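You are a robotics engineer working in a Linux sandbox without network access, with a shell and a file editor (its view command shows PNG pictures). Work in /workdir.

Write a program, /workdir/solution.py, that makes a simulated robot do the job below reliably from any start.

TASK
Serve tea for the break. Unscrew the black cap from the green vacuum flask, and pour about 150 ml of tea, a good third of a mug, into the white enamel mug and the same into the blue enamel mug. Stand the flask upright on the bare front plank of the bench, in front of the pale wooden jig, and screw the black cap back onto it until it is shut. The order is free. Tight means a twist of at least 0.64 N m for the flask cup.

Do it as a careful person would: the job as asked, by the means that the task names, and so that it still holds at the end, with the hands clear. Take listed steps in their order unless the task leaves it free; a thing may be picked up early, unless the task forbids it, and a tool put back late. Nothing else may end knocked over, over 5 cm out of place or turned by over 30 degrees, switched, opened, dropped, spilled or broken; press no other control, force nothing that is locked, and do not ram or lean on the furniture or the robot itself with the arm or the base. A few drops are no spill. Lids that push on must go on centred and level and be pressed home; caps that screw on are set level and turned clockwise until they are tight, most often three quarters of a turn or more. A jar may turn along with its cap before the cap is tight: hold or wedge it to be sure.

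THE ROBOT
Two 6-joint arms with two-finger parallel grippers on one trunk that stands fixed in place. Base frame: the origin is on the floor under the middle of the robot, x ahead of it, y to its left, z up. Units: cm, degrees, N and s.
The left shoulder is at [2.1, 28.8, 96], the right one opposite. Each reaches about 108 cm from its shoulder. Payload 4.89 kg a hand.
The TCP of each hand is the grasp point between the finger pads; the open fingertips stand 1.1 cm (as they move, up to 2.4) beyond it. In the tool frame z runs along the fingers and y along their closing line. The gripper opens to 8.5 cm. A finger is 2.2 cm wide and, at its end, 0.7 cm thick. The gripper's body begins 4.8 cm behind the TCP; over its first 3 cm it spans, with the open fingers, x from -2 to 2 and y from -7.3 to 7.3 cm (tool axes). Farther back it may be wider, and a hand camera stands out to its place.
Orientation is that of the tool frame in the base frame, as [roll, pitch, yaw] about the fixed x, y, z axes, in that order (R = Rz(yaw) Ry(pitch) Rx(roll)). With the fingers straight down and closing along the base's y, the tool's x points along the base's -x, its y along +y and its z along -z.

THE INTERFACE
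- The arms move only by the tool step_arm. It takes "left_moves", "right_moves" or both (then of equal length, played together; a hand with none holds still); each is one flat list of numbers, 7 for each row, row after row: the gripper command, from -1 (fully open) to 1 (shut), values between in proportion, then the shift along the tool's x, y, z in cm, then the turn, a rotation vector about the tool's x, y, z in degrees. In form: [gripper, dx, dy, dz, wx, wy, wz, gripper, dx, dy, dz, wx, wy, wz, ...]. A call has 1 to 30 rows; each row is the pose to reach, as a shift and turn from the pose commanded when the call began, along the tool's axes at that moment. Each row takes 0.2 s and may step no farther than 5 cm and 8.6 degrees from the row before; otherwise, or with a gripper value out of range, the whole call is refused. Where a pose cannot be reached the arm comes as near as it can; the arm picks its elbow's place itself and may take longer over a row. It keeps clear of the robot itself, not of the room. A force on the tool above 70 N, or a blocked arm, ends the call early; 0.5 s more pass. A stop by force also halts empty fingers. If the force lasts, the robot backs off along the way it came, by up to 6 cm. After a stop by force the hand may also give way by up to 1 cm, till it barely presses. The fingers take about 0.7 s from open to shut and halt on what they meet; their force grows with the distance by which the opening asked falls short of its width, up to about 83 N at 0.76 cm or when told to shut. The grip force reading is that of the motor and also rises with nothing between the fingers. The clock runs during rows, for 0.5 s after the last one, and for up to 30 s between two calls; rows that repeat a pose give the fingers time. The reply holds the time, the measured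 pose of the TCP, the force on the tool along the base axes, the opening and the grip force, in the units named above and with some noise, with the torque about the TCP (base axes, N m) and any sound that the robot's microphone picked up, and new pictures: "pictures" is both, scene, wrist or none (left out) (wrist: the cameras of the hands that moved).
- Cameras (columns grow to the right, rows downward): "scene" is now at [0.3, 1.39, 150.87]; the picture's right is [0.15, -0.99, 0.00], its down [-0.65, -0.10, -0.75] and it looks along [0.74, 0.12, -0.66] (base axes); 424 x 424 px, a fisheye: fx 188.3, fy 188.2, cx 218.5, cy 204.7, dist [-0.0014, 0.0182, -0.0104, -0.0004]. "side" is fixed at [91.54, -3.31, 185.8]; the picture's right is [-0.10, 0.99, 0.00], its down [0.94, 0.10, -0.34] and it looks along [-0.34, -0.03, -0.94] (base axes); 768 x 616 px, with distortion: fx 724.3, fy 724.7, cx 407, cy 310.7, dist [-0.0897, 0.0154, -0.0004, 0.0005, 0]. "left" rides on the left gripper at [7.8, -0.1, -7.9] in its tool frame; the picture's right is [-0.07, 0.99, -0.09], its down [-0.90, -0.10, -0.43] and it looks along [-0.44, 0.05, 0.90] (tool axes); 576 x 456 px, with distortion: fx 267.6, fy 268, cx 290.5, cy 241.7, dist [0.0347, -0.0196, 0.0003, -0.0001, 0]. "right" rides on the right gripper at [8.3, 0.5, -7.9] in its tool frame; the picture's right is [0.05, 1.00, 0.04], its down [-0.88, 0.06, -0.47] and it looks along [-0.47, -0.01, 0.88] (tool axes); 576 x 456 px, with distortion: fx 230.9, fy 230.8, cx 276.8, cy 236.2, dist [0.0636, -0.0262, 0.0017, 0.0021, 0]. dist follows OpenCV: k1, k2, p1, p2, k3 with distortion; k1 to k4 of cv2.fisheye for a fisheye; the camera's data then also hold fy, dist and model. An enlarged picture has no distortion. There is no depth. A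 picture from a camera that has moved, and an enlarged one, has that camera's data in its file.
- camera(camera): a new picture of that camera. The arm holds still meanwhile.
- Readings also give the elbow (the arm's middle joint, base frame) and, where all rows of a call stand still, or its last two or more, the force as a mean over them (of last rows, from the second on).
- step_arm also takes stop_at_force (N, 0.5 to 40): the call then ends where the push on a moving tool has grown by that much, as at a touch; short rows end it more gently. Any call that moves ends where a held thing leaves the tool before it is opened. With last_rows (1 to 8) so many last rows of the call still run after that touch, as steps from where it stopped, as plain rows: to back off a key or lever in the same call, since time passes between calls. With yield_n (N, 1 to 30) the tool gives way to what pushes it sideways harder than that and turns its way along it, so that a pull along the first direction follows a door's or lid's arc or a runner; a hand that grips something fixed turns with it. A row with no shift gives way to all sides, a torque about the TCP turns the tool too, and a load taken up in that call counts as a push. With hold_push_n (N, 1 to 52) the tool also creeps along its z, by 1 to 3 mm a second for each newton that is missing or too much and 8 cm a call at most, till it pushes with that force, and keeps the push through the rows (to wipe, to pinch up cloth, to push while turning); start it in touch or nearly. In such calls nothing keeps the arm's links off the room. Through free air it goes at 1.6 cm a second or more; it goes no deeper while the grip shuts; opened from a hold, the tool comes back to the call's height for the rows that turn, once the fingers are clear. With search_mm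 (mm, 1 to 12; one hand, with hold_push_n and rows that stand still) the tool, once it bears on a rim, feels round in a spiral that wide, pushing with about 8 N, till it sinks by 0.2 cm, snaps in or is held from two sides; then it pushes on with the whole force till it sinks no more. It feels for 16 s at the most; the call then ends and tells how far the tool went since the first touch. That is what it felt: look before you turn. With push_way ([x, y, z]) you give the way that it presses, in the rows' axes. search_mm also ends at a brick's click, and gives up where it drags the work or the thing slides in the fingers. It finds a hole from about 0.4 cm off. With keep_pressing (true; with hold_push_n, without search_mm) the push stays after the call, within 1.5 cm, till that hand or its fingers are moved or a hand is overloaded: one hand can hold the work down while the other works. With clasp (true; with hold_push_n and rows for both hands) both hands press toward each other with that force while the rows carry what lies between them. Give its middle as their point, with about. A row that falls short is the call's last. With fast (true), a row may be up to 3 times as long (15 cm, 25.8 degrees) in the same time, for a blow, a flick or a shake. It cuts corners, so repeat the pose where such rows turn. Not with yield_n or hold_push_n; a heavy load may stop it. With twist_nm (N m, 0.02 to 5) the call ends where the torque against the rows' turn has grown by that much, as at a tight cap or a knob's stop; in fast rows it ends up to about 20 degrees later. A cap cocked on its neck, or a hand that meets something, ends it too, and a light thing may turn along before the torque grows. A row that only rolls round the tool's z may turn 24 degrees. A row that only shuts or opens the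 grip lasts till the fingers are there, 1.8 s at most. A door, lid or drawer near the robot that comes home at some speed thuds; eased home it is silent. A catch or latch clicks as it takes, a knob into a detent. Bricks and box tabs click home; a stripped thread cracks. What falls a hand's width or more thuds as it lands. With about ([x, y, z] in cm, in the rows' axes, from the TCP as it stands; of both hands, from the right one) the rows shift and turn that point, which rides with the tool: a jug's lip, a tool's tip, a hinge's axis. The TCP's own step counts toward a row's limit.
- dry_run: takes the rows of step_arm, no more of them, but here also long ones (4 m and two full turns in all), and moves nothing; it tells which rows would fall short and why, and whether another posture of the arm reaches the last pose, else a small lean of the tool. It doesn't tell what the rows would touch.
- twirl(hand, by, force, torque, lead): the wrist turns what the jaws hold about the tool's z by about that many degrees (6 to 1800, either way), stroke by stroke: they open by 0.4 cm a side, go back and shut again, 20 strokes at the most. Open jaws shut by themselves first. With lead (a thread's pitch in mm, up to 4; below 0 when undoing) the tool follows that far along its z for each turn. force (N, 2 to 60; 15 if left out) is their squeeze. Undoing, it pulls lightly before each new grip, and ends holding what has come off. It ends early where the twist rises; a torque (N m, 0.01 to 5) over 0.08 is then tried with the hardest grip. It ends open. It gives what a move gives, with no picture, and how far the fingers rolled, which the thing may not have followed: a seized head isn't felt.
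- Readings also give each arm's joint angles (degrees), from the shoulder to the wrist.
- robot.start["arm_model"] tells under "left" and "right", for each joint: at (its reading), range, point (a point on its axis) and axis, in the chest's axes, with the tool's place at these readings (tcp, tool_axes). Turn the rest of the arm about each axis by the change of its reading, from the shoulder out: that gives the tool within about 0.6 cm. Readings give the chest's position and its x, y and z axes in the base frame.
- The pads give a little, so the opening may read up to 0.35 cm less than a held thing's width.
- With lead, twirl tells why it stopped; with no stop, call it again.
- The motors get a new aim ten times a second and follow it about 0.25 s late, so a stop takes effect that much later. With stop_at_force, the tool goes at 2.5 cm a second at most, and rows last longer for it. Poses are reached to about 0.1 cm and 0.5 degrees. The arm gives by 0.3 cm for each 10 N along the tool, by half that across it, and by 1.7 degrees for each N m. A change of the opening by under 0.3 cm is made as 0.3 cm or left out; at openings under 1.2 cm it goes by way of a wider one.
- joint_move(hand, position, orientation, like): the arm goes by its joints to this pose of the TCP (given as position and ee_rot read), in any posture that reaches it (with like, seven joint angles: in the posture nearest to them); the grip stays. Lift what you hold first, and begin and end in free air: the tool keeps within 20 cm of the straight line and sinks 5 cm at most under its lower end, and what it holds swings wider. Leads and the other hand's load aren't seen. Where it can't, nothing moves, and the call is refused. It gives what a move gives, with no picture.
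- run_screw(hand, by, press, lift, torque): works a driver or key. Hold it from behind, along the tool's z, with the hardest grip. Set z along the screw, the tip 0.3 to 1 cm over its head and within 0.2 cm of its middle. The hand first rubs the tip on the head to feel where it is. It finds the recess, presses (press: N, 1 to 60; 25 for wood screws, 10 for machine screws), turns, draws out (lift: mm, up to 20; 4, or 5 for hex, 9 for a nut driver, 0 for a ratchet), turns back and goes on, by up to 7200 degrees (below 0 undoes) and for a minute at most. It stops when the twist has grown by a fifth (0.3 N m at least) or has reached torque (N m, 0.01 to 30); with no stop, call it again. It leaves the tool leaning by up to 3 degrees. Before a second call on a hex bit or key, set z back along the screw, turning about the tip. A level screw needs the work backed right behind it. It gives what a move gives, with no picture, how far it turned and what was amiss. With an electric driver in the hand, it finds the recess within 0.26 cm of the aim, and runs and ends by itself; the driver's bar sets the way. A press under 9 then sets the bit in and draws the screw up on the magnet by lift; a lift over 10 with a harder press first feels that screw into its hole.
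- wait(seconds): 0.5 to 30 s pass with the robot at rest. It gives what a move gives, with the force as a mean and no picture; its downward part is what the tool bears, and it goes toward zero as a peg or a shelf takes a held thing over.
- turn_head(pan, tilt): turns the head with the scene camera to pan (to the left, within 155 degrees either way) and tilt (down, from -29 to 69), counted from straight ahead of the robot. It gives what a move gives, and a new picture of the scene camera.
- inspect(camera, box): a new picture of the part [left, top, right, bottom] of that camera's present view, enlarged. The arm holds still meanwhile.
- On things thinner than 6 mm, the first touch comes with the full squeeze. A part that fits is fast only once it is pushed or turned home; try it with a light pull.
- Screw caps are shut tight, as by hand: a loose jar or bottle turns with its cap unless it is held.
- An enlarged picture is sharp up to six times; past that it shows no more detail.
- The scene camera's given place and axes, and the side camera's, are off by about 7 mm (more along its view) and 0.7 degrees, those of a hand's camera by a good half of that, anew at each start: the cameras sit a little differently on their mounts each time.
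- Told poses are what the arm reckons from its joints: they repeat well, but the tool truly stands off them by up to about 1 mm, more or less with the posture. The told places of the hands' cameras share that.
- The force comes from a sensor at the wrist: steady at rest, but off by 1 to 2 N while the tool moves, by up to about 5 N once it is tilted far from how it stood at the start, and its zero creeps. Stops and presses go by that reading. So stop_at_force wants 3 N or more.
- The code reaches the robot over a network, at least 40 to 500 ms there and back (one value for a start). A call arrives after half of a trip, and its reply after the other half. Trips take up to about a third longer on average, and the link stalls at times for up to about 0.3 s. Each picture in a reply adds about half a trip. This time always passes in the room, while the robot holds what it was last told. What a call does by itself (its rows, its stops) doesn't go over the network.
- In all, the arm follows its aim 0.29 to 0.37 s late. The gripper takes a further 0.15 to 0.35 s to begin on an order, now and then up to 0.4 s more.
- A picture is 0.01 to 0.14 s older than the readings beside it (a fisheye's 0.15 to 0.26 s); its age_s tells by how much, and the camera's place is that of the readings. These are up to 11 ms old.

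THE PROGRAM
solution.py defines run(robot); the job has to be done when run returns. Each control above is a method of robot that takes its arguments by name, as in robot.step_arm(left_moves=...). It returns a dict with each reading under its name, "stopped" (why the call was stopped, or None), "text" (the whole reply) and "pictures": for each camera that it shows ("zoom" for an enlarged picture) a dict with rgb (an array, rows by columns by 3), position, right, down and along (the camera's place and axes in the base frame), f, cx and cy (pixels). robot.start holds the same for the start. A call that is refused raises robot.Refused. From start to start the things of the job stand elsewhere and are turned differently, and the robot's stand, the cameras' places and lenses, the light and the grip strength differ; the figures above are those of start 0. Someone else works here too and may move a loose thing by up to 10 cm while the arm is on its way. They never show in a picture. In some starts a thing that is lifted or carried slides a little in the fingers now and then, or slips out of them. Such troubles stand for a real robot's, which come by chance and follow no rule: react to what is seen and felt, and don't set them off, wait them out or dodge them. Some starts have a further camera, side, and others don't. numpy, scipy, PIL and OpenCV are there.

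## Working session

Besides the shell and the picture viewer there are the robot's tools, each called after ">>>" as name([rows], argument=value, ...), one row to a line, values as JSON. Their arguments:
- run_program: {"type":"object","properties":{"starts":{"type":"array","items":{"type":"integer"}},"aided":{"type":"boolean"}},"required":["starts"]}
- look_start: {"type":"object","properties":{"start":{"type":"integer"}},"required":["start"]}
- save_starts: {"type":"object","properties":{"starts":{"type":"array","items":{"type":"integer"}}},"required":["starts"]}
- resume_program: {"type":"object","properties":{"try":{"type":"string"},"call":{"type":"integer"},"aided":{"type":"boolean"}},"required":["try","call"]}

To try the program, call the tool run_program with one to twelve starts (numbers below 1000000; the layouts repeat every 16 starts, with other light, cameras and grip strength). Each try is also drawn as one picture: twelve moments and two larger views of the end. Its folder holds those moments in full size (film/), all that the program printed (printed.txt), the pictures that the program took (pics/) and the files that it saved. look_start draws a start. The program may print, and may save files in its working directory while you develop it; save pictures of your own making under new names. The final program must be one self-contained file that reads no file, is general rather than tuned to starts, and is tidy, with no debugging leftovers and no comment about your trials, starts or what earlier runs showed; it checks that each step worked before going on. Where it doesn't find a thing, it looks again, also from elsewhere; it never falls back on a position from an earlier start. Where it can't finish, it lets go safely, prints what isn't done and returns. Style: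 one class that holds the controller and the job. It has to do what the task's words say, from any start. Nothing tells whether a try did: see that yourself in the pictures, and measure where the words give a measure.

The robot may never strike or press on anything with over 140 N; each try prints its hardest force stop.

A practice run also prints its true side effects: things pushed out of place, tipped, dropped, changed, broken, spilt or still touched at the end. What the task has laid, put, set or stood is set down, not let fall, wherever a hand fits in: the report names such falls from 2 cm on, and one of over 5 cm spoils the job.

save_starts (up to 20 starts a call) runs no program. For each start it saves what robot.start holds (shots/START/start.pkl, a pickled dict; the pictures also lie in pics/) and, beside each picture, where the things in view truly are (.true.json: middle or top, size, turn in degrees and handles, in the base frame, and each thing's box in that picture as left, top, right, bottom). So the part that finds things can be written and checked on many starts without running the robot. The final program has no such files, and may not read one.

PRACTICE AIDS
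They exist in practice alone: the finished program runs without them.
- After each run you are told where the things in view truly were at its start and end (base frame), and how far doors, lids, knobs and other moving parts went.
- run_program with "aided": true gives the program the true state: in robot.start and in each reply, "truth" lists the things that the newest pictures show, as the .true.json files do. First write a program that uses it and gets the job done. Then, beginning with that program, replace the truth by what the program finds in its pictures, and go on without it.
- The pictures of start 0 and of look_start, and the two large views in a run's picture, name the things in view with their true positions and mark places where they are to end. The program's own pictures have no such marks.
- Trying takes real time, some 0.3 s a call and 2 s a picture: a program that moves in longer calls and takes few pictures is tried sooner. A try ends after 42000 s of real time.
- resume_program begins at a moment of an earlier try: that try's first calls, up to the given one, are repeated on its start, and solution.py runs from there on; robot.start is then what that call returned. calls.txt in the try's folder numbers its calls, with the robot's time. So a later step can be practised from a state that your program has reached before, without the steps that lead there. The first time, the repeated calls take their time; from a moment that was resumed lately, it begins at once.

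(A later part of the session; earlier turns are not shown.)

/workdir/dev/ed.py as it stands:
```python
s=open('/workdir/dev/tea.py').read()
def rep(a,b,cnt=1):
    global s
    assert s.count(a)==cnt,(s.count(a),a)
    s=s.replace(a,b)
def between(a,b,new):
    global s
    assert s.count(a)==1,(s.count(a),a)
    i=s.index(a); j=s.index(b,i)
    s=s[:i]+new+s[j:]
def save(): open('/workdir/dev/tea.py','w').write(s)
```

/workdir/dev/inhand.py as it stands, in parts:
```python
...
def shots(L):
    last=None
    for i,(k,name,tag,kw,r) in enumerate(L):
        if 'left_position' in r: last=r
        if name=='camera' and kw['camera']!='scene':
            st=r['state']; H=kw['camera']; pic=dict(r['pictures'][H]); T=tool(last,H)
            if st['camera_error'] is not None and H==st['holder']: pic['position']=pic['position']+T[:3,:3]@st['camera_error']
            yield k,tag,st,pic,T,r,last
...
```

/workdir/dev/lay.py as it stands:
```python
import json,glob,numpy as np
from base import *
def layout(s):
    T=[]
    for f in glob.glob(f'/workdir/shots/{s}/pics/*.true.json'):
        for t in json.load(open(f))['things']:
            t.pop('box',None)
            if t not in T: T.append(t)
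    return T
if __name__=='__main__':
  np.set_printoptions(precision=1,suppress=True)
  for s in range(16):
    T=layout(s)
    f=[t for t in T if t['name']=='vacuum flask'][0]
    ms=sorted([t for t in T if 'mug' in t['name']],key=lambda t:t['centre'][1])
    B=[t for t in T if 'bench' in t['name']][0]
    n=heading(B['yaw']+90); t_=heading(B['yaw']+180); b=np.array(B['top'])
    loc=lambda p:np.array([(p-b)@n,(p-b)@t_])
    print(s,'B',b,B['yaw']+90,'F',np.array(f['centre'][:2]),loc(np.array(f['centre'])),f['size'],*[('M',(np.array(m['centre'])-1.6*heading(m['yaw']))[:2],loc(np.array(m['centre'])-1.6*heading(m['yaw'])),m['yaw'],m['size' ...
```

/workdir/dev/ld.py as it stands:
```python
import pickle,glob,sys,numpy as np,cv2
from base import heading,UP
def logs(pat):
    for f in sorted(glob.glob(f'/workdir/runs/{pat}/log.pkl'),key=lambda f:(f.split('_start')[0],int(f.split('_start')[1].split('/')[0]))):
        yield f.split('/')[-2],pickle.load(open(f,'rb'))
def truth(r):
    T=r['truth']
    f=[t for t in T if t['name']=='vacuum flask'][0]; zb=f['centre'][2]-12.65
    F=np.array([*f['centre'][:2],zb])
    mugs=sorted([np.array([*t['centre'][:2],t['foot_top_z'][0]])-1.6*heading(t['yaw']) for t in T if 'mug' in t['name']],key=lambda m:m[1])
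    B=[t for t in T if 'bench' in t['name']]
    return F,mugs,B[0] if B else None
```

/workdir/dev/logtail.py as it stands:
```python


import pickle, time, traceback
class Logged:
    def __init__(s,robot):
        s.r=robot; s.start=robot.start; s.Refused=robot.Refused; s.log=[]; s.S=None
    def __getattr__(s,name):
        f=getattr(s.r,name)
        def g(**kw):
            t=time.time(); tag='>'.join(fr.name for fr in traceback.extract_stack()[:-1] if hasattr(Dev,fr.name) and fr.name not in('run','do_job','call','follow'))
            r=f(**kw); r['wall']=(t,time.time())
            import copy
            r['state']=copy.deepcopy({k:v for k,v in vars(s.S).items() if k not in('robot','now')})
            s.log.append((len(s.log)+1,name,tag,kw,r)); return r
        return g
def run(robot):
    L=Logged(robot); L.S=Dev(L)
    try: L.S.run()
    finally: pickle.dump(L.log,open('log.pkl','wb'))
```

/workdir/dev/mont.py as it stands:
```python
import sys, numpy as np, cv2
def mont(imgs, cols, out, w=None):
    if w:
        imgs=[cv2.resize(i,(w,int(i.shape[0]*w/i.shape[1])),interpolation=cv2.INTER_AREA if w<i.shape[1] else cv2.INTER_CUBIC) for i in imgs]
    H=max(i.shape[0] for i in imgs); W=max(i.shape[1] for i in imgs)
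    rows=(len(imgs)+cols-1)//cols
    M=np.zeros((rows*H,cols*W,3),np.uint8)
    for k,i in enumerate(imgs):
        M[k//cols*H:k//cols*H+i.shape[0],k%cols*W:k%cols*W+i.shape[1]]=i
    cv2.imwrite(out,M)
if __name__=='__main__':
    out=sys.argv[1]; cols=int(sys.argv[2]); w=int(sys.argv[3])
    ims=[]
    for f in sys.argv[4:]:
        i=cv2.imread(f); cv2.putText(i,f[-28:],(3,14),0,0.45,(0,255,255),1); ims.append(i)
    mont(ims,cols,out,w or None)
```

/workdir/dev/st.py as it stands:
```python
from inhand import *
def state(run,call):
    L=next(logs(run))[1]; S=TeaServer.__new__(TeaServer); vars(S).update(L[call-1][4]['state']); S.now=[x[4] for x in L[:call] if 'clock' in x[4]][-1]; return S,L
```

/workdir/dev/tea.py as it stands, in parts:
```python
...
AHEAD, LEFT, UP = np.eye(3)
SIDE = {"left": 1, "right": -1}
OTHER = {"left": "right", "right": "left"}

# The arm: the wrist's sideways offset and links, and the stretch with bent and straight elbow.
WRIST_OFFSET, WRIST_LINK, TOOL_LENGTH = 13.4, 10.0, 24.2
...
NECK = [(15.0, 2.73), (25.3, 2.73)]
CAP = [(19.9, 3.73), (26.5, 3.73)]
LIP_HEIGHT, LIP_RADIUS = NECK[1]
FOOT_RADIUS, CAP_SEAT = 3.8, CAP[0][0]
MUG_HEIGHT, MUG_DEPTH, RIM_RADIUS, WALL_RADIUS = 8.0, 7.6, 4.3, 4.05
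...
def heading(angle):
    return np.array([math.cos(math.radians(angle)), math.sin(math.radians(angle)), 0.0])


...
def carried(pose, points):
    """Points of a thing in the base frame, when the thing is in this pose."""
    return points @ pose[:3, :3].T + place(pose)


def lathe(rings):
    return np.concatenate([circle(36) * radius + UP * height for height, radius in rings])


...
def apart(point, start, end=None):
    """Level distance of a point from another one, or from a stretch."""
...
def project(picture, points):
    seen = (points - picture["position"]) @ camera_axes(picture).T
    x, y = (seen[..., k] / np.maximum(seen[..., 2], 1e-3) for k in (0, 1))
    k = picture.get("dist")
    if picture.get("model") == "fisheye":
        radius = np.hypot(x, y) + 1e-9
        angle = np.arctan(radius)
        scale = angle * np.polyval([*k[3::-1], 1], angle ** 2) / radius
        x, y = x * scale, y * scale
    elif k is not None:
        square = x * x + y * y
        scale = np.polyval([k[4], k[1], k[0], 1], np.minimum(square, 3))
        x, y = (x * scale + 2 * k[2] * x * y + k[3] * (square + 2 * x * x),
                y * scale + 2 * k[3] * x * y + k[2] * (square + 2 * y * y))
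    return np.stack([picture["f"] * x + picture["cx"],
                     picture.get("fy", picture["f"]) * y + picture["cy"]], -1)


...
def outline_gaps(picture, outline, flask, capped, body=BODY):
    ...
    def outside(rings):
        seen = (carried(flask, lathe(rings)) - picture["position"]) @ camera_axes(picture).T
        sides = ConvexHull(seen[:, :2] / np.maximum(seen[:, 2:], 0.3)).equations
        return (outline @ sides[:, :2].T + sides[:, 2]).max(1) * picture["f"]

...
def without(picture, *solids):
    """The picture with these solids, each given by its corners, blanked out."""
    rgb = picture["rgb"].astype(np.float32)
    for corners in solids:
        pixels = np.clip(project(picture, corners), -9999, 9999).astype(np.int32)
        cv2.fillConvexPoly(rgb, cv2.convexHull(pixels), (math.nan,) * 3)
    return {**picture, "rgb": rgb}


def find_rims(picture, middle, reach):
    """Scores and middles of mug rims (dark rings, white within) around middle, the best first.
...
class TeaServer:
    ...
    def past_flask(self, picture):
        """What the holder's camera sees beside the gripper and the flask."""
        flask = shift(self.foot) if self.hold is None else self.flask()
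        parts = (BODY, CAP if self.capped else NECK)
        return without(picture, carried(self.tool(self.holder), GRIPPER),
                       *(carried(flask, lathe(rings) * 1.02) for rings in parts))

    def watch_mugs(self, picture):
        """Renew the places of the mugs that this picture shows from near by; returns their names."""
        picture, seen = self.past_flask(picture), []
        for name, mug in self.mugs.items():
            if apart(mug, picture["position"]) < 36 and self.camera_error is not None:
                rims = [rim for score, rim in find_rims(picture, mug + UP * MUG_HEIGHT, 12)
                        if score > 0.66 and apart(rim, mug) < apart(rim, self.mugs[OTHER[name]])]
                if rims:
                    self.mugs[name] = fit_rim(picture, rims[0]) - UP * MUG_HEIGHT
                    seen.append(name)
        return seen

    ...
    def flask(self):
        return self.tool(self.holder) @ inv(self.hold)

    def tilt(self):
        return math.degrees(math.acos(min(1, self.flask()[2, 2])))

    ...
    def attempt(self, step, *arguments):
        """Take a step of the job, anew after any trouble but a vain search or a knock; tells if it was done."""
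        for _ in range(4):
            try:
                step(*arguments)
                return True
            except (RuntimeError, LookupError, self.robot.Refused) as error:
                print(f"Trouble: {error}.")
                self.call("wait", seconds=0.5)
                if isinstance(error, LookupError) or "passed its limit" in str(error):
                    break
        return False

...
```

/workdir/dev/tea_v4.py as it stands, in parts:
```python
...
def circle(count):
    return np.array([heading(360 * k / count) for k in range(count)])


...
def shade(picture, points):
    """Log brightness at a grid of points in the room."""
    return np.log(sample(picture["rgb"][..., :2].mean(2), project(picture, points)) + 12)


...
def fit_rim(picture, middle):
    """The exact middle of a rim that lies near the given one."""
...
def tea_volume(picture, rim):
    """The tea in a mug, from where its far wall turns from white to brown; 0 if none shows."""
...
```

```bash
cd /workdir/dev && python ev.py '023*' 260; cat > q5.py <<'E'
from st import *
from mont import mont
np.set_printoptions(precision=1,suppress=True,linewidth=200)
n,L=next(logs('023_start86')); ims=[]
for k,tag,st,pic,T,r,last in shots(L):
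    if k>110 or 'face_mug' not in tag: continue
    S=TeaServer.__new__(TeaServer); vars(S).update(st); S.now=last
    p=S.past_flask(pic); mug=S.mugs['left']
    if apart(mug,pic['position'])<36:
        print(k,tag.split('face_mug>')[1][:30],mug,[(round(s,2),m) for s,m in find_rims(p,mug+UP*8,12)])
        if 'lean' in tag and len(ims)<2: ims+=[pic['rgb'][...,::-1].copy(),np.nan_to_num(p['rgb'][...,::-1]).astype(np.uint8)]
mont(ims,2,'m1.png')
E
python q5.py
```

```text
023_start77 left t255 w765 e28 slide 52 carry>guide [-0.4 -0.1  0. ]; slide 64 carry>guide [-1.   0.  -0.2]; tw135
023_start81 left t243 w400 e26 SEARCH 89 stopped in row 3 (right hand): it sank and bears again, or is held from two sides; the commanded pose is now the measured one; tw138; slide 97 carry>guide [-0.3 -0.1 -0.1]
023_start82 left t205 w342 e26 slide 89 recap>tighten [-0.1 -0.1 -0.4]; tw136
023_start83 left t239 w401 e29 tw131
023_start84 right t299 w506 e26 slide 30 carry>guide [-0.5  0.   0. ]; capslide 58 rest_cap>probe [ 0.   0.  -0.3] 0; slide 75 lower>probe [-0.3 -0.1 -0. ]; slide 92 lean>guide [-0.6 -0.  -0.1]; SEARCH 124 stopped in row 3 (left hand): it sank and bears again, or is held from two sides; the 
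023_start85 right t236 w761 e29 slide 61 carry>guide [-0.5 -0.  -0. ]; tw122
023_start86 right t1790 w2902 e27 slide 30 carry>guide [-0.4 -0.   0. ]; slide 244 lean>guide [-0.4  0.   0. ]; slide 388 lean>guide [-1.7 -0.4 -0.1]; slide 390 lean>guide [ 0.   0.3 -0.3]; slide 596 lean>guide [-2.3 -0.2  0.3]; slide 598 lean>guide [ 0.3  0.2 -0.3]; slide 653 lean>guide [-2.2
023_start87 left t248 w426 e26 SEARCH 91 stopped in row 3 (right hand): it sank and bears again, or is held from two sides; the commanded pose is now the measured one; slide 96 recap>tighten [-0.2 -0.  -0.3]; tw100
023_start88 right t292 w802 e27 STOP 54 rest_cap>move  the held thing left the tool; the commanded ; capslide 55 attempt [ 0.1 -2.6  0.6] 0; capslide 56 park>set_grip [-0.  -1.1 -0.1] 0; capslide 57 park>move [-48.3   7.6  43.6] 0; capslide 58 park>move [-1.1  2.7  0.6] 0; capslide 67 peer_a
023_start89 right t260 w384 e26 slide 30 carry>guide [-0.3  0.  -0. ]; tw120
023_start90 right t242 w377 e27 SEARCH 89 stopped in row 3 (left hand): it sank and bears again, or is held from two sides; the commanded pose is now the measured one; tw107
023_start91 right t256 w413 e24 slide 59 carry>guide [-0.6  0.1 -0. ]; SEARCH 91 stopped in row 3 (left hand): it sank and bears again, or is held from two sides; the commanded pose is now the measured one; tw121; slide 98 park>move [-0.  -0.1  0.3]
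51 near_mug>carry>guide>check_hol [86.5 22.1 76.8] []
53 near_mug>carry>guide>check_hol [86.5 22.1 76.8] []
65 near_mug>carry>guide>check_hol [86.5 22.1 76.8] []
67 near_mug>carry>guide>check_hol [86.5 22.1 76.8] []
69 lean>guide>check_hold>snapshot [86.5 22.1 76.8] []
71 stand_flask>lean>guide>check_h [86.5 22.1 76.8] []
74 stand_flask>set_down>check_hol [86.5 22.1 76.8] []
87 secure_flask>take_flask>sight_ [86.9 21.9 77.2] [(np.float64(0.89), array([86.3, 19.5, 85.2]))]
89 secure_flask>take_flask>sight_ [86.8 20.1 76.8] [(np.float64(0.98), array([86.7, 19.9, 84.8]))]
91 secure_flask>take_flask>sight_ [86.9 20.2 76.7] []
94 near_mug>carry>guide>check_hol [86.9 20.2 76.8] []
96 near_mug>carry>guide>check_hol [86.9 20.2 76.8] []
98 lean>guide>check_hold>snapshot [86.9 20.2 76.8] []
100 stand_flask>lean>guide>check_h [86.9 20.2 76.8] []
103 stand_flask>set_down>check_hol [86.9 20.2 76.8] []
```

View /workdir/dev/m1.png

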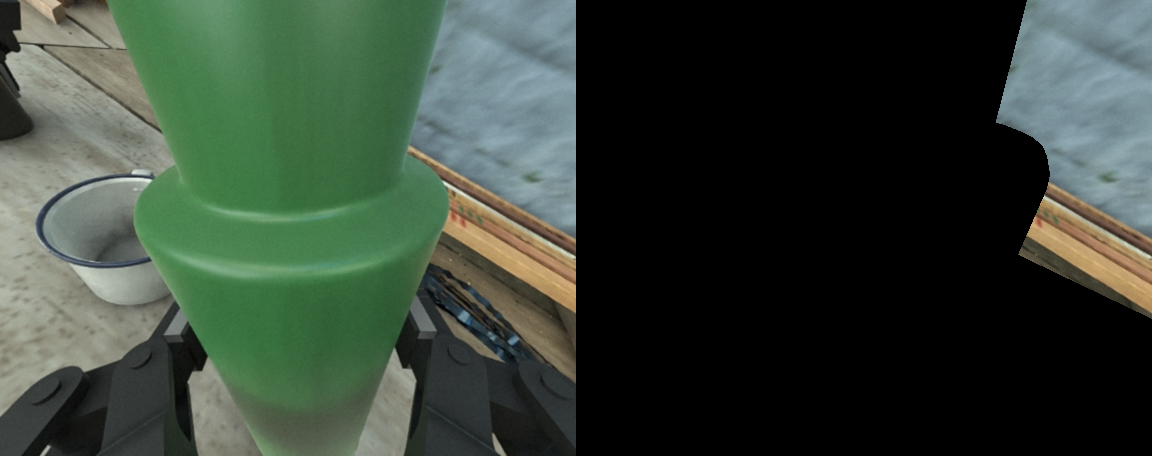

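```bash
cd /workdir/dev && cat > q6.py <<'E'
from st import *
np.set_printoptions(precision=2,suppress=True,linewidth=200)
for pat in sys.argv[1:]:
  out=[]
  for n,L in logs(pat):
    a=[];sc=[];dm=9
    for k,tag,st,pic,T,r,last in shots(L):
        if k>150 or not tag.endswith('face_mug>lean>guide>check_hold>snapshot'): continue
        S=TeaServer.__new__(TeaServer); vars(S).update(st); S.now=last
        if abs(S.tilt()-25)>2: continue
        dm=min(dm,((carried(S.flask(),lathe(NECK)*1.02)-pic['position'])@pic['along']).min())
        p=S.past_flask(pic); a.append(np.isnan(p['rgb']).mean())
        f=find_rims(p,S.leaning[0]+UP*8,12); sc.append(f[0][0] if f else 0)
    if a: out.append(f"{n.split('start')[1]}:{dm:.1f}/{max(a):.2f}/{min(sc):.2f}")
  print(*out)
E
python q6.py '023*'; cat > e2.py <<'E'
from ed import *
rep('''    x, y = (seen[..., k] / np.maximum(seen[..., 2], 1e-3) for k in (0, 1))
''','''    x, y = (seen[..., k] / np.maximum(seen[..., 2], NEAREST) for k in (0, 1))
''')
between('''        square = x * x + y * y
''','''    return np.stack([picture["f"] * x''','''        # The lens model only holds within the picture; it is carried on straight beyond.
        beyond = np.maximum(1, np.hypot(x, y) / 1.6)
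        x, y = x / beyond, y / beyond
        square = x * x + y * y
        scale = np.polyval([k[4], k[1], k[0], 1], square)
        x, y = (beyond * (x * scale + 2 * k[2] * x * y + k[3] * (square + 2 * x * x)),
                beyond * (y * scale + 2 * k[3] * x * y + k[2] * (square + 2 * y * y)))
''')
rep('''np.maximum(seen[:, 2:], 0.3)''','''np.maximum(seen[:, 2:], NEAREST)''')
rep('''        pixels = np.clip(project(picture, corners), -9999, 9999).astype(np.int32)''','''        pixels = project(picture, corners).astype(np.int32)''')
rep('''OTHER = {"left": "right", "right": "left"}
''','''OTHER = {"left": "right", "right": "left"}
NEAREST = 0.3                               # the least depth at which a camera is taken to see
''')
save()
E
python e2.py; python q6.py '023*' '021*' '020*'
python - <<'E'
import glob,pickle,numpy as np
np.set_printoptions(precision=3,suppress=True)
R=[]
for f in glob.glob('/workdir/shots/*/start.pkl'):
    P=pickle.load(open(f,'rb'))['pictures']
    for h in ('left','right'):
        p=P[h]; k=p['dist']; r=np.linspace(0,1.6,50); d=r*np.polyval([k[4],k[1],k[0],1],r*r)
        R.append([p['f'],*k[:4],np.diff(d).min()/np.diff(r)[0],d[-1]*p['f'],*p['rgb'].shape[:2]])
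print(np.min(R,0),np.max(R,0))
E
```

```text
77:0.3/0.67/0.91 81:2.1/0.59/0.93 82:2.0/0.60/0.83 83:2.4/0.62/0.90 84:1.0/0.64/0.81 85:2.6/0.58/0.97 86:-0.3/0.86/0.00 87:1.7/0.59/0.84 88:1.2/0.65/0.96 89:1.8/0.61/0.95 90:1.0/0.70/0.97 91:2.7/0.58/0.91
77:0.3/0.67/0.91 81:2.1/0.59/0.93 82:2.0/0.60/0.83 83:2.4/0.63/0.90 84:1.0/0.64/0.81 85:2.6/0.58/0.97 86:-0.3/0.71/0.79 87:1.7/0.59/0.84 88:1.2/0.65/0.96 89:1.8/0.61/0.95 90:1.0/0.70/0.97 91:2.7/0.58/0.91

53:1.2/0.65/0.65 54:3.3/0.52/0.72 55:2.1/0.58/0.66 56:1.8/0.59/0.73 57:1.8/0.62/0.77 61:3.0/0.53/0.70 62:1.8/0.63/0.65 63:2.6/0.59/0.72 64:0.9/0.65/0.65
[198.      0.007  -0.034  -0.003  -0.002   0.112 345.355 456.    576.   ] [287.4     0.085   0.013   0.003   0.002   1.    472.365 456.    576.   ]
```

```bash
cd /workdir/dev && grep -n "LOOK_T\|0\.66\|score >" tea_v4.py | head -20; cat > q7.py <<'E'
from st import *
from mont import mont
np.set_printoptions(precision=2,suppress=True,linewidth=200)
ims=[]
for pat in sys.argv[1:]:
  for n,L in logs(pat):
    out=[]
    for k,tag,st,pic,T,r,last in shots(L):
        if k>150 or 'lean' not in tag or st['hold'] is None: continue
        S=TeaServer.__new__(TeaServer); vars(S).update(st); S.now=last
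        if abs(S.tilt()-25)>2: continue
        p=S.past_flask(pic); f=find_rims(p,S.leaning[0]+UP*8,12)
        if not f: out.append(f'{k} none'); continue
        rim=fit_rim(p,f[0][1])
        out.append(f"{k} {f[0][0]:.2f} off{apart(rim,S.leaning[0]):.1f} vis{np.isfinite(shade(p,(rim+circle(40)*4.3)[None])).mean():.2f} {tea_volume(p,rim):.0f}ml;")
        if f[0][0]<0.73 and len(ims)<12 or '86' in n and len(out)==1:
            im=np.nan_to_num(p['rgb'][...,::-1]).astype(np.uint8).copy(); u,v=project(p,rim).astype(int)
            ims.append(np.pad(im,((110,110),(110,110),(0,0)))[v+20:v+200,u:u+220])
    print(n,*out)
mont(ims,5,'m1.png',260)
E
python q7.py '020*' 023_start86
```

```text
46:LOOK_TILT, LOOK_TURN, DRY_TILT = 25.0, 30.0, TILTS[0]
143:    distance = np.interp(tilt, [0, LOOK_TILT, 60], [MUG_ROOM + 0.5, 21, 23])
145:    look = LOOK_TURN * np.interp(tilt, [LOOK_TILT, DRY_TILT], [1, 0])
305:    peaks = np.argwhere((score == ndimage.maximum_filter(score, 140)) & (score > 0.42))
495:                        if score > 0.66 and apart(rim, mug) < apart(rim, self.mugs[OTHER[name]])]
607:            poses = [pour_pose(mug, toward, tilt) for tilt in (0, LOOK_TILT, 35, 45, 55, DRY_TILT, 100)]
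863:                picture = self.lean(mug, self.leaning[1], LOOK_TILT)
020_start53 64 0.98 off0.1 vis0.53 0ml; 94 0.65 off0.0 vis0.53 222ml; 123 0.71 off0.1 vis0.42 222ml; 132 0.95 off0.1 vis0.75 0ml; 143 0.78 off0.0 vis0.70 116ml;
020_start54 57 0.86 off0.1 vis1.00 0ml; 80 0.83 off0.5 vis1.00 0ml; 110 0.72 off0.0 vis1.00 129ml; 146 0.72 off0.1 vis1.00 131ml;
020_start55 64 0.87 off0.1 vis0.72 0ml; 94 0.66 off0.1 vis0.75 209ml; 103 0.89 off0.1 vis1.00 0ml;
020_start56 64 0.94 off0.2 vis1.00 0ml; 94 0.79 off0.0 vis1.00 232ml; 103 0.97 off0.1 vis0.80 0ml; 114 0.75 off0.1 vis0.80 111ml; 125 0.74 off0.0 vis0.78 116ml; 135 0.73 off0.0 vis0.80 116ml; 145 0.75 off0.0 vis0.88 113ml;
020_start57 74 0.98 off0.0 vis0.90 0ml; 100 0.77 off0.0 vis0.88 186ml; 109 0.98 off0.1 vis0.78 0ml; 120 0.83 off0.1 vis0.75 137ml; 130 0.80 off0.0 vis0.78 162ml;
020_start60
020_start61 57 0.93 off0.1 vis1.00 0ml; 87 0.81 off0.1 vis1.00 142ml; 96 0.94 off0.1 vis0.90 0ml; 106 0.82 off0.0 vis0.88 85ml; 129 0.81 off0.1 vis0.88 88ml; 139 0.74 off0.0 vis0.93 137ml; 149 0.70 off0.0 vis0.88 206ml;
020_start62 64 0.94 off0.2 vis0.75 0ml; 94 0.69 off0.0 vis0.75 227ml; 103 0.83 off0.4 vis0.40 0ml; 114 0.68 off0.0 vis0.42 116ml; 126 0.71 off0.0 vis0.45 129ml; 136 0.69 off0.0 vis0.40 129ml; 146 0.65 off0.0 vis0.40 131ml;
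020_start63 64 0.93 off0.7 vis0.62 0ml; 94 0.72 off0.0 vis0.68 222ml; 103 0.96 off0.1 vis0.88 0ml; 114 0.79 off0.0 vis0.88 119ml; 125 0.82 off0.0 vis0.88 126ml; 135 0.81 off0.1 vis0.88 126ml; 145 0.81 off0.1 vis0.88 129ml;
020_start64 62 0.98 off2.0 vis0.50 0ml; 64 0.93 off0.1 vis0.55 0ml; 94 0.65 off0.0 vis0.53 229ml; 123 0.74 off0.1 vis0.55 227ml; 132 0.96 off0.2 vis1.00 0ml; 143 0.87 off0.0 vis1.00 113ml;
023_start86 57 0.85 off0.1 vis0.45 0ml; 61 0.79 off0.1 vis0.45 0ml; 69 0.93 off2.1 vis0.45 0ml; 98 0.96 off0.1 vis0.57 0ml; 127 0.94 off0.1 vis0.57 0ml;
```

View /workdir/dev/m1.png

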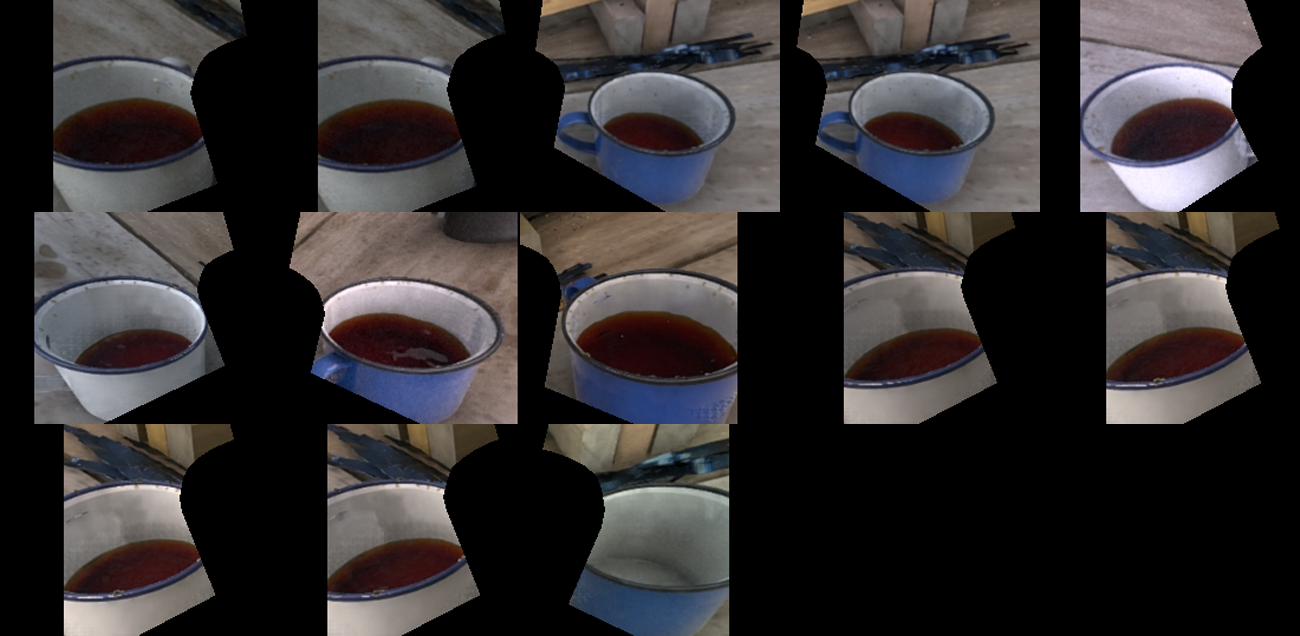

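```bash
cd /workdir/dev && cat > q8.py <<'E'
from st import *
import tea
np.set_printoptions(precision=2,suppress=True,linewidth=200)
R={0:[],1:[]}; F={0:[],1:[]}
for pat in sys.argv[1:]:
  for n,L in logs(pat):
    for k,tag,st,pic,T,r,last in shots(L):
        if k>150 or 'lean' not in tag or st['hold'] is None: continue
        S=TeaServer.__new__(TeaServer); vars(S).update(st); S.now=last
        if abs(S.tilt()-25)>2: continue
        p=S.past_flask(pic)
        for v in (0,1):
            q={**p,'rgb':p['rgb'][...,[0,0,0]]} if v else p
            f=find_rims(q,S.leaning[0]+UP*8,12); R[v].append([f[0][0],*fit_rim(q,f[0][1])[:2]]); F[v]+=[s for s,m in f[1:]]
for v in (0,1): print(np.percentile(np.array(R[v])[:,0],[0,5,25,50,100]),np.sort(F[v])[-5:])
print(np.abs(np.array(R[0])-R[1])[:,1:].max(0))
E
python q8.py '020*'; python q8.py '023*'; cat s1.py
```

```text
[0.65 0.66 0.73 0.81 0.98] []
[0.67 0.72 0.78 0.84 0.98] []
[0.04 0.06]
[0.79 0.82 0.9  0.94 1.  ] []
[0.73 0.78 0.89 0.93 1.  ] []
[0.04 0.07]
from inhand import *
out=[]
for pat in sys.argv[1:]:
  for n,L in logs(pat):
    Z=[(k,r) for k,name,tag,kw,r in L if name=='inspect'][:2]
    f=[t for k,name,tag,kw,r in L[:12] for t in r.get('truth',[]) if t['name']=='vacuum flask'][0]
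    es=[find_flask(r['pictures']['zoom'],True) for k,r in Z]
    out.append(n[-2:]+':'+','.join('None' if e is None else f"{norm(e+UP*12.65-f['centre']):.1f}" for e in es))
print(' '.join(out))
```

```bash
cd /workdir/dev && cat > e3.py <<'E'
from ed import *
rep('''        """Renew the places of the mugs that this picture shows from near by; returns their names."""
''','''        """Renew the places of the mugs that this picture shows from near by; returns their names.

        Tea dulls a rim's score, so less is asked of one that lies where it is expected.
        """
''')
rep('''                        if score > 0.66 and apart(rim, mug) < apart(rim, self.mugs[OTHER[name]])]
''','''                        if score > np.interp(apart(rim, mug), [1, 4], [0.5, 0.66])
                        and apart(rim, mug) < apart(rim, self.mugs[OTHER[name]])]
''')
save()
E
python e3.py; cat > q9.py <<'E'
from st import *
np.set_printoptions(precision=2,suppress=True,linewidth=200)
for pat in sys.argv[1:]:
  for n,L in logs(pat):
    out=[]; M={}
    for k,name,tag,kw,r in L[:60]:
        for t in r.get('truth',[]):
            if 'mug' in t['name']: M.setdefault(round(t['centre'][1]/3),np.array(t['centre'])-1.6*heading(t['yaw']))
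    for k,tag,st,pic,T,r,last in shots(L):
        if k>150 or not('sight_flask' in tag or 'carry' in tag or 'face_mug>lean' in tag): continue
        S=TeaServer.__new__(TeaServer); vars(S).update(st); S.now=last
        for nm in S.watch_mugs(pic):
            e=min(apart(S.mugs[nm],m) for m in M.values())
            out.append((e,k,tag.split('>')[-4][:5]))
    print(n,len(out),['%.1f %d %s'%o for o in sorted(out)[-2:]], 'lean max %.1f'%max([o[0] for o in out if o[2]=='lean']+[0]))
E
python q9.py '023*' '020*'
```

```text
023_start77 16 ['0.7 65 carry', '0.7 73 secur'] lean max 0.4
023_start81 18 ['0.8 24 secur', '0.9 24 secur'] lean max 0.2
023_start82 23 ['0.7 26 secur', '1.0 55 carry'] lean max 0.5
023_start83 12 ['0.9 29 carry', '1.1 26 secur'] lean max 0.4
023_start84 22 ['0.6 87 carry', '0.7 82 secur'] lean max 0.4
023_start85 18 ['0.6 76 carry', '0.7 73 secur'] lean max 0.4
023_start86 24 ['1.2 116 secur', '1.5 145 secur'] lean max 0.4
023_start87 9 ['0.6 80 lean', '0.8 72 carry'] lean max 0.6
023_start88 14 ['0.7 145 attem', '0.8 104 secur'] lean max 0.3
023_start89 14 ['0.2 31 carry', '0.5 24 secur'] lean max 0.2
023_start90 12 ['0.4 68 lean', '0.8 24 secur'] lean max 0.4
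023_start91 12 ['0.4 104 carry', '0.6 24 secur'] lean max 0.2
020_start53 18 ['0.6 128 carry', '0.7 119 carry'] lean max 0.4
020_start54 23 ['1.2 24 attem', '1.2 149 lean'] lean max 1.2
020_start55 18 ['0.5 29 carry', '0.6 26 attem'] lean max 0.3
020_start56 12 ['0.6 97 lean', '0.9 60 carry'] lean max 0.6
020_start57 16 ['0.5 36 carry', '0.6 33 attem'] lean max 0.4
020_start60 5 ['0.2 66 attem', '0.4 24 attem'] lean max 0.0
020_start61 19 ['0.4 92 carry', '0.4 120 secur'] lean max 0.3
020_start62 14 ['0.4 60 carry', '0.4 24 attem'] lean max 0.2
020_start63 18 ['0.5 99 carry', '0.6 60 carry'] lean max 0.4
020_start64 16 ['0.8 119 carry', '1.0 116 secur'] lean max 0.4
```

```bash
cd /workdir/dev && python - <<'E'
from lay import *
for s in (0,13,7): print([t for t in layout(s) if 'bench' in t['name']], [t['size'] for t in layout(s) if 'mug' in t['name'] or 'flask' in t['name']])
E
awk 'length>110' tea.py | wc -l; awk 'length>100' tea.py | wc -l; python - <<'E'
import ast,re
s=open('/workdir/dev/tea.py').read(); t=ast.parse(s)
names=[n.name for n in ast.walk(t) if isinstance(n,ast.FunctionDef)]+[x.id for n in t.body if isinstance(n,ast.Assign) for x in ast.walk(n.targets[0]) if isinstance(x,ast.Name)]
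print([n for n in names if len(re.findall(r'\b'+n+r'\b',s))<2])
E
```

```text
[{'name': 'bare bench front', 'top': [81.2, -0.8, 76.6], 'size': [124.0, 25.0], 'yaw': -89.0}] [[7.6, 7.6, 25.3], [11.8, 8.6, 8.0], [11.8, 8.6, 8.0]]
[{'name': 'bare bench front', 'top': [83.1, 13.1, 77.3], 'size': [124.0, 25.0], 'yaw': -83.0}] [[7.6, 7.6, 25.3], [11.8, 8.6, 8.0], [11.8, 8.6, 8.0]]
[{'name': 'bare bench front', 'top': [85.0, 5.5, 77.4], 'size': [124.0, 25.0], 'yaw': -85.0}] [[7.6, 7.6, 25.3], [11.8, 8.6, 8.0], [11.8, 8.6, 8.0]]
1
39
['__init__', 'CAP_SEAT']
```

```bash
cd /workdir/dev && cat > e4.py <<'E'
from ed import *
rep('''FOOT_RADIUS, CAP_SEAT = 3.8, CAP[0][0]''','''FOOT_RADIUS = 3.8''')
rep('''        """Take a step of the job, anew after any trouble but a vain search or a knock; tells if it was done."""''',
'''        """Take a step, anew after any trouble but a vain search or a knock; tells if it was done."""''')
save()
E
python e4.py; (cat tea.py; printf '\n\nDev=TeaServer\n'; cat logtail.py) > ../solution.py; cp tea.py tea_v7.py; python -c "import ast;ast.parse(open('/workdir/solution.py').read())"
```

```text
(no output)
```

>>> run_program(starts=[92,93,94,95,96,97,98,99,104,105,106,107])

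```text
start 92: the program ran to its end; ended at 292 s after 123 calls; force stops 0; side effects: none; picture: runs/024_start92/film.png
truly, at the start (base frame, cm): vacuum flask middle [73.6, 17.5, 89.2], turned 170.0 degrees; enamel mug middle [81.3, 39.4, 80.5], turned 111.0 degrees; enamel mug middle [78.2, -16.0, 80.5], turned 11.0 degrees; bare bench front top [83.4, 1.6, 76.6], turned -91.0 degrees; flask cup middle [73.6, 17.5, 99.7], turned 170.0 degrees
truly, at the end (base frame, cm): vacuum flask middle [75.5, 0.0, 89.2], turned 143.0 degrees; enamel mug middle [81.3, 39.4, 80.5], turned 111.0 degrees; enamel mug middle [78.2, -16.0, 80.5], turned 11.0 degrees; bare bench front top [83.4, 1.6, 76.6], turned -91.0 degrees; flask cup middle [75.5, 0.0, 99.7], turned -122.0 degrees; raffia tie middle [97.7, -2.7, 76.8]; raffia tie middle [98.5, -5.6, 77.0]; raffia tie middle [99.4, -6.1, 76.8]; raffia tie middle [100.3, -3.7, 76.8]; raffia tie middle [101.2, 0.2, 76.8]; raffia tie middle [100.5, -5.9, 77.2]; raffia tie middle [102.1, -1.9, 76.8]; raffia tie middle [101.8, -5.3, 77.0]; raffia tie middle [102.0, -5.2, 77.2]; raffia tie middle [102.9, -5.6, 76.8]
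The left mug holds about 165 ml.
The right mug holds about 162 ml.
Tea is served.

start 93: the program ran to its end; ended at 470 s after 162 calls; force stops 0; side effects: none; picture: runs/024_start93/film.png
truly, at the start (base frame, cm): vacuum flask middle [83.1, 16.0, 90.0], turned -115.0 degrees; enamel mug middle [82.1, 54.2, 81.3], turned -128.0 degrees; enamel mug middle [81.5, -18.8, 81.3], turned 83.0 degrees; bare bench front top [83.1, 13.1, 77.3], turned -83.0 degrees; flask cup middle [83.1, 16.0, 100.6], turned -33.0 degrees
truly, at the end (base frame, cm): vacuum flask middle [81.0, -4.0, 90.0], turned -128.0 degrees; enamel mug middle [82.1, 54.2, 81.3], turned -128.0 degrees; enamel mug middle [81.5, -18.8, 81.3], turned 83.0 degrees; bare bench front top [83.1, 13.1, 77.3], turned -83.0 degrees; flask cup middle [81.1, -4.0, 100.5], turned -12.0 degrees; raffia tie middle [97.2, 5.6, 77.7]; raffia tie middle [98.7, 10.8, 77.5]; raffia tie middle [100.3, 5.2, 77.9]; raffia tie middle [100.2, 6.6, 77.6]; raffia tie middle [100.5, 8.5, 77.9]; raffia tie middle [100.5, 10.0, 77.5]; raffia tie middle [101.0, 13.9, 77.5]; raffia tie middle [102.1, 12.0, 77.5]; raffia tie middle [103.3, 8.0, 77.7]; raffia tie middle [103.4, 8.4, 77.5]; red-marked batten middle [110.5, 11.2, 84.4], turned -83.0 degrees
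The left mug holds about 139 ml.
The right mug holds about 167 ml.
Trouble: the controller broke the call off; the robot may have moved.
Tea is served.

start 94: the program ran to its end; ended at 265 s after 136 calls; force stops 0; side effects: none; picture: runs/024_start94/film.png
truly, at the start (base frame, cm): vacuum flask middle [85.1, -1.7, 88.8], turned 0.0 degrees; enamel mug middle [87.0, 12.9, 80.1], turned 98.0 degrees; enamel mug middle [86.1, -40.9, 80.1], turned 6.0 degrees; bare bench front top [80.7, -1.7, 76.2], turned -88.0 degrees
truly, at the end (base frame, cm): vacuum flask middle [76.9, -22.1, 88.8], turned -12.0 degrees; enamel mug middle [87.0, 12.9, 80.1], turned 98.0 degrees; enamel mug middle [86.1, -40.9, 80.1], turned 6.0 degrees; bare bench front top [80.7, -1.7, 76.2], turned -88.0 degrees; raffia tie middle [97.1, -8.4, 76.4]; raffia tie middle [96.7, -7.0, 76.7]; raffia tie middle [95.8, -5.1, 76.4]; raffia tie middle [98.1, -7.8, 76.7]; raffia tie middle [97.9, -6.1, 76.4]; raffia tie middle [98.7, -7.1, 76.7]; raffia tie middle [100.3, -7.8, 76.6]; raffia tie middle [100.6, -7.9, 76.4]; raffia tie middle [99.5, -4.3, 76.4]; raffia tie middle [98.6, -2.2, 76.4]
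The right mug holds about 149 ml.
The left mug holds about 149 ml.
Trouble: the left hand was stopped: stopped in row 11 (left hand): the held thing left the tool; the commanded pose is now the measured one.
Trouble: the cap is nowhere on the bench.
Not done: capping.

start 95: the simulator could not run this start; take another

start 96: the program ran to its end; ended at 397 s after 172 calls; force stops 0; side effects: none; picture: runs/024_start96/film.png
truly, at the start (base frame, cm): vacuum flask middle [83.7, -4.8, 89.3], turned 156.0 degrees; enamel mug middle [75.6, 9.1, 80.6], turned -100.0 degrees; enamel mug middle [73.0, -34.7, 80.6], turned -171.0 degrees; bare bench front top [81.2, -0.8, 76.6], turned -89.0 degrees; flask cup middle [83.7, -4.8, 99.8], turned 156.0 degrees
truly, at the end (base frame, cm): vacuum flask middle [76.5, -17.7, 89.3], turned 136.0 degrees; enamel mug middle [75.6, 9.1, 80.6], turned -100.0 degrees; enamel mug middle [73.0, -34.7, 80.6], turned -171.0 degrees; bare bench front top [81.2, -0.8, 76.6], turned -89.0 degrees; flask cup middle [76.5, -17.7, 99.8], turned -116.0 degrees; raffia tie middle [94.1, -4.0, 76.8]; raffia tie middle [97.1, -6.4, 77.2]; raffia tie middle [97.3, -7.7, 77.1]; raffia tie middle [97.5, -7.9, 76.8]; raffia tie middle [98.3, -5.5, 76.8]; raffia tie middle [98.9, -6.6, 77.2]; raffia tie middle [99.6, -7.1, 77.0]; raffia tie middle [99.1, -1.6, 76.8]; raffia tie middle [100.0, -3.7, 76.8]; raffia tie middle [101.0, -7.4, 76.8]; red-marked batten middle [108.3, -5.2, 83.7], turned -89.0 degrees
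The left mug holds about 155 ml.
The right mug holds about 157 ml.
Tea is served.

start 97: the program ran to its end; ended at 337 s after 166 calls; force stops 0; side effects: none; picture: runs/024_start97/film.png
truly, at the start (base frame, cm): vacuum flask middle [75.4, 17.3, 88.7], turned 18.0 degrees; enamel mug middle [79.8, 37.3, 80.0], turned -176.0 degrees; enamel mug middle [76.1, -3.7, 80.0], turned -84.0 degrees; bare bench front top [80.9, 5.6, 76.0], turned -89.0 degrees; flask cup middle [75.4, 17.3, 99.2], turned 18.0 degrees
truly, at the end (base frame, cm): vacuum flask middle [75.0, 16.0, 88.7], turned -12.0 degrees; enamel mug middle [79.8, 37.3, 80.0], turned -176.0 degrees; enamel mug middle [76.1, -3.7, 80.0], turned -84.0 degrees; bare bench front top [80.9, 5.6, 76.0], turned -89.0 degrees; flask cup middle [75.0, 16.0, 99.2], turned 80.0 degrees; raffia tie middle [92.1, -2.1, 76.3]; raffia tie middle [95.9, 1.9, 76.2]; raffia tie middle [98.9, 4.8, 76.2]; raffia tie middle [97.2, -0.7, 76.5]; raffia tie middle [98.1, 0.9, 76.2]; raffia tie middle [97.2, -1.5, 76.2]; raffia tie middle [99.8, 2.7, 76.2]; raffia tie middle [98.0, -1.2, 76.6]
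The left mug holds about 147 ml.
The right mug holds about 152 ml.
Tea is served.

start 98: the program ran to its end; ended at 301 s after 147 calls; force stops 0; side effects: none; picture: runs/024_start98/film.png
truly, at the start (base frame, cm): vacuum flask middle [83.3, 12.0, 89.5], turned 142.0 degrees; enamel mug middle [93.8, 23.6, 80.9], turned 160.0 degrees; enamel mug middle [90.7, -18.6, 80.9], turned -21.0 degrees; bare bench front top [87.1, -2.6, 76.9], turned -94.0 degrees; flask cup middle [83.3, 12.0, 100.2], turned -139.0 degrees
truly, at the end (base frame, cm): vacuum flask middle [82.5, -1.9, 89.5], turned 127.0 degrees; enamel mug middle [93.8, 23.6, 80.9], turned 160.0 degrees; enamel mug middle [90.7, -18.6, 80.9], turned -21.0 degrees; bare bench front top [87.1, -2.6, 76.9], turned -94.0 degrees; flask cup middle [82.5, -1.9, 100.1], turned 156.0 degrees; raffia tie middle [96.7, -8.0, 77.1]; raffia tie middle [100.7, -6.8, 77.1]; raffia tie middle [102.7, -10.6, 77.4]; raffia tie middle [102.5, -10.8, 77.1]; raffia tie middle [104.8, -4.9, 77.1]; raffia tie middle [103.7, -8.7, 77.1]; raffia tie middle [101.5, -13.9, 77.4]; raffia tie middle [104.5, -9.2, 77.5]; raffia tie middle [105.6, -7.1, 77.1]; raffia tie middle [106.2, -10.8, 77.1]
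The left mug holds about 152 ml.
The right mug holds about 155 ml.
Tea is served.

start 99: the simulator could not run this start; take another

start 104: the simulator could not run this start; take another

start 105: the program ran to its end; ended at 577 s after 271 calls; force stops 0; side effects: flask is still touched; picture: runs/024_start105/film.png
truly, at the start (base frame, cm): vacuum flask middle [76.2, -13.2, 90.1], turned -101.0 degrees; enamel mug middle [78.8, 14.3, 81.5], turned -65.0 degrees; enamel mug middle [81.5, -49.4, 81.5], turned 5.0 degrees; bare bench front top [83.9, -11.3, 77.5], turned -96.0 degrees; flask cup middle [76.2, -13.2, 100.7], turned -101.0 degrees
truly, at the end (base frame, cm): vacuum flask middle [56.8, 12.2, 28.1], turned -110.0 degrees; enamel mug middle [78.8, 14.3, 81.5], turned -65.0 degrees; enamel mug middle [81.5, -49.4, 81.5], turned 5.0 degrees; bare bench front top [83.9, -11.3, 77.5], turned -96.0 degrees; flask cup middle [57.3, 11.9, 38.6], turned -15.0 degrees; board offcut middle [75.0, 14.9, 1.6], turned 12.0 degrees; wood sliver middle [73.4, 23.4, 0.8], turned 14.0 degrees
The left mug holds about 149 ml.
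Trouble: the flask could not be stood on the plank.
Trouble: the flask could not be stood on the plank.
Trouble: the flask could not be stood on the plank.
Trouble: the flask could not be stood on the plank.
Trouble: the flask could not be stood on the plank.
Trouble: the flask could not be stood on the plank.
Trouble: the flask could not be stood on the plank.
Trouble: the flask could not be stood on the plank.
Not done: right mug, standing the flask.

start 106: the program ran to its end; ended at 337 s after 165 calls; force stops 0; side effects: none; picture: runs/024_start106/film.png
truly, at the start (base frame, cm): vacuum flask middle [81.4, 6.9, 88.9], turned 174.0 degrees; enamel mug middle [78.9, 24.5, 80.3], turned 70.0 degrees; enamel mug middle [79.0, -6.9, 80.3], turned -76.0 degrees; flask cup middle [81.4, 6.9, 99.5], turned -160.0 degrees
truly, at the end (base frame, cm): vacuum flask middle [80.7, 9.8, 88.9], turned 170.0 degrees; enamel mug middle [78.9, 24.5, 80.3], turned 70.0 degrees; enamel mug middle [79.0, -6.9, 80.3], turned -76.0 degrees; flask cup middle [80.7, 9.8, 99.5], turned -133.0 degrees; raffia tie middle [98.7, 2.8, 76.7]; raffia tie middle [101.2, 5.0, 76.5]; raffia tie middle [103.6, 1.9, 76.5]; raffia tie middle [103.7, 2.0, 76.9]; raffia tie middle [104.3, 4.3, 76.5]; raffia tie middle [104.7, 3.1, 76.9]; raffia tie middle [104.8, 2.0, 76.8]; raffia tie middle [104.9, 8.2, 76.5]; raffia tie middle [105.9, 6.2, 76.5]; raffia tie middle [107.0, 2.6, 76.5]
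The right mug holds about 147 ml.
The left mug holds about 162 ml.
Tea is served.

start 107: the simulator could not run this start; take another
```

```bash
cd /workdir/dev && ls ../runs | grep 024 | tr '\n' ' '; ls ../runs/024_start95 ../runs/024_start99; python ev.py '024*' 420; cat show.py
```

```text
024_start104 024_start105 024_start106 024_start107 024_start92 024_start93 024_start94 024_start95 024_start96 024_start97 024_start98 024_start99 ../runs/024_start95:
pics
printed.txt
solution.py

../runs/024_start99:
pics
printed.txt
solution.py
024_start92 left t292 w18598 e27 tw136
024_start93 left t470 w23049 e28 SEARCH 97 stopped in row 3 (right hand): it sank and bears again, or is held from two sides; the commanded pose is now the measured one; SEARCH 144 stopped in row 3 (right hand): it sank and bears again, or is held from two sides; the commanded pose is now the measured one; tw130
024_start94 right t265 w17100 e36 STOP 101 seat_cap>move  the held thing left the tool; the commanded 
024_start96 left t397 w20740 e35 tw98
024_start97 left t337 w17799 e24 SEARCH 149 stopped in row 3 (right hand): it sank and bears again, or is held from two sides; the commanded pose is now the measured one; tw133
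024_start98 left t301 w19292 e28 SEARCH 130 stopped in row 3 (right hand): it sank and bears again, or is held from two sides; the commanded pose is now the measured one; tw142
024_start105 left t577 w21160 e54 tw128; !261 left hand out of reach, approa ; !263 left hand out of reach, approa ; !265 left hand out of reach, approa ; !267 left hand out of reach, approa ; !269 left hand out of reach, approa 
024_start106 right t337 w18110 e24 SEARCH 152 stopped in row 3 (left hand): it sank and bears again, or is held from two sides; the commanded pose is now the measured one; tw119
import sys
from ld import *
np.set_printoptions(precision=1,suppress=True,linewidth=250)
a,b=(int(sys.argv[2]),int(sys.argv[3])) if len(sys.argv)>3 else (0,9999)
for n,L in logs(sys.argv[1]):
    print(n)
    for k,name,tag,kw,r in L:
        if not a<=k<=b: continue
        h=kw.get('hand') or ('left' if 'left_moves' in kw else 'right' if 'right_moves' in kw else r['state']['holder'])
        s=f"{k} {'' if name=='step_arm' else name} {'>'.join(tag.split('>')[-3:])}"
        if 'clock' in r and h and h+'_position' in r:
            s+=f" t{r['clock']} {h[0]} {np.array(r[h+'_position'])} F{np.array(r[h+'_force'])} Tz{r[h+'_ft_torque'][2]} o{r[h+'_opening']} e{r[h+'_joint angles'][3]:.0f} r{r[h+'_joint angles'][6]:.0f}"
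            if r['stopped']: s+=' STOP '+r['stopped'][:90]
            if name=='twirl': s+=f" rolled {r.get('fingers rolled')} {r.get('strokes')}"
            s+=''.join(' !'+k for k in r if 'reach' in k or 'sound' in k or 'clear' in k)
        elif name=='camera' and '-c' not in sys.argv: continue
        print(s)
```

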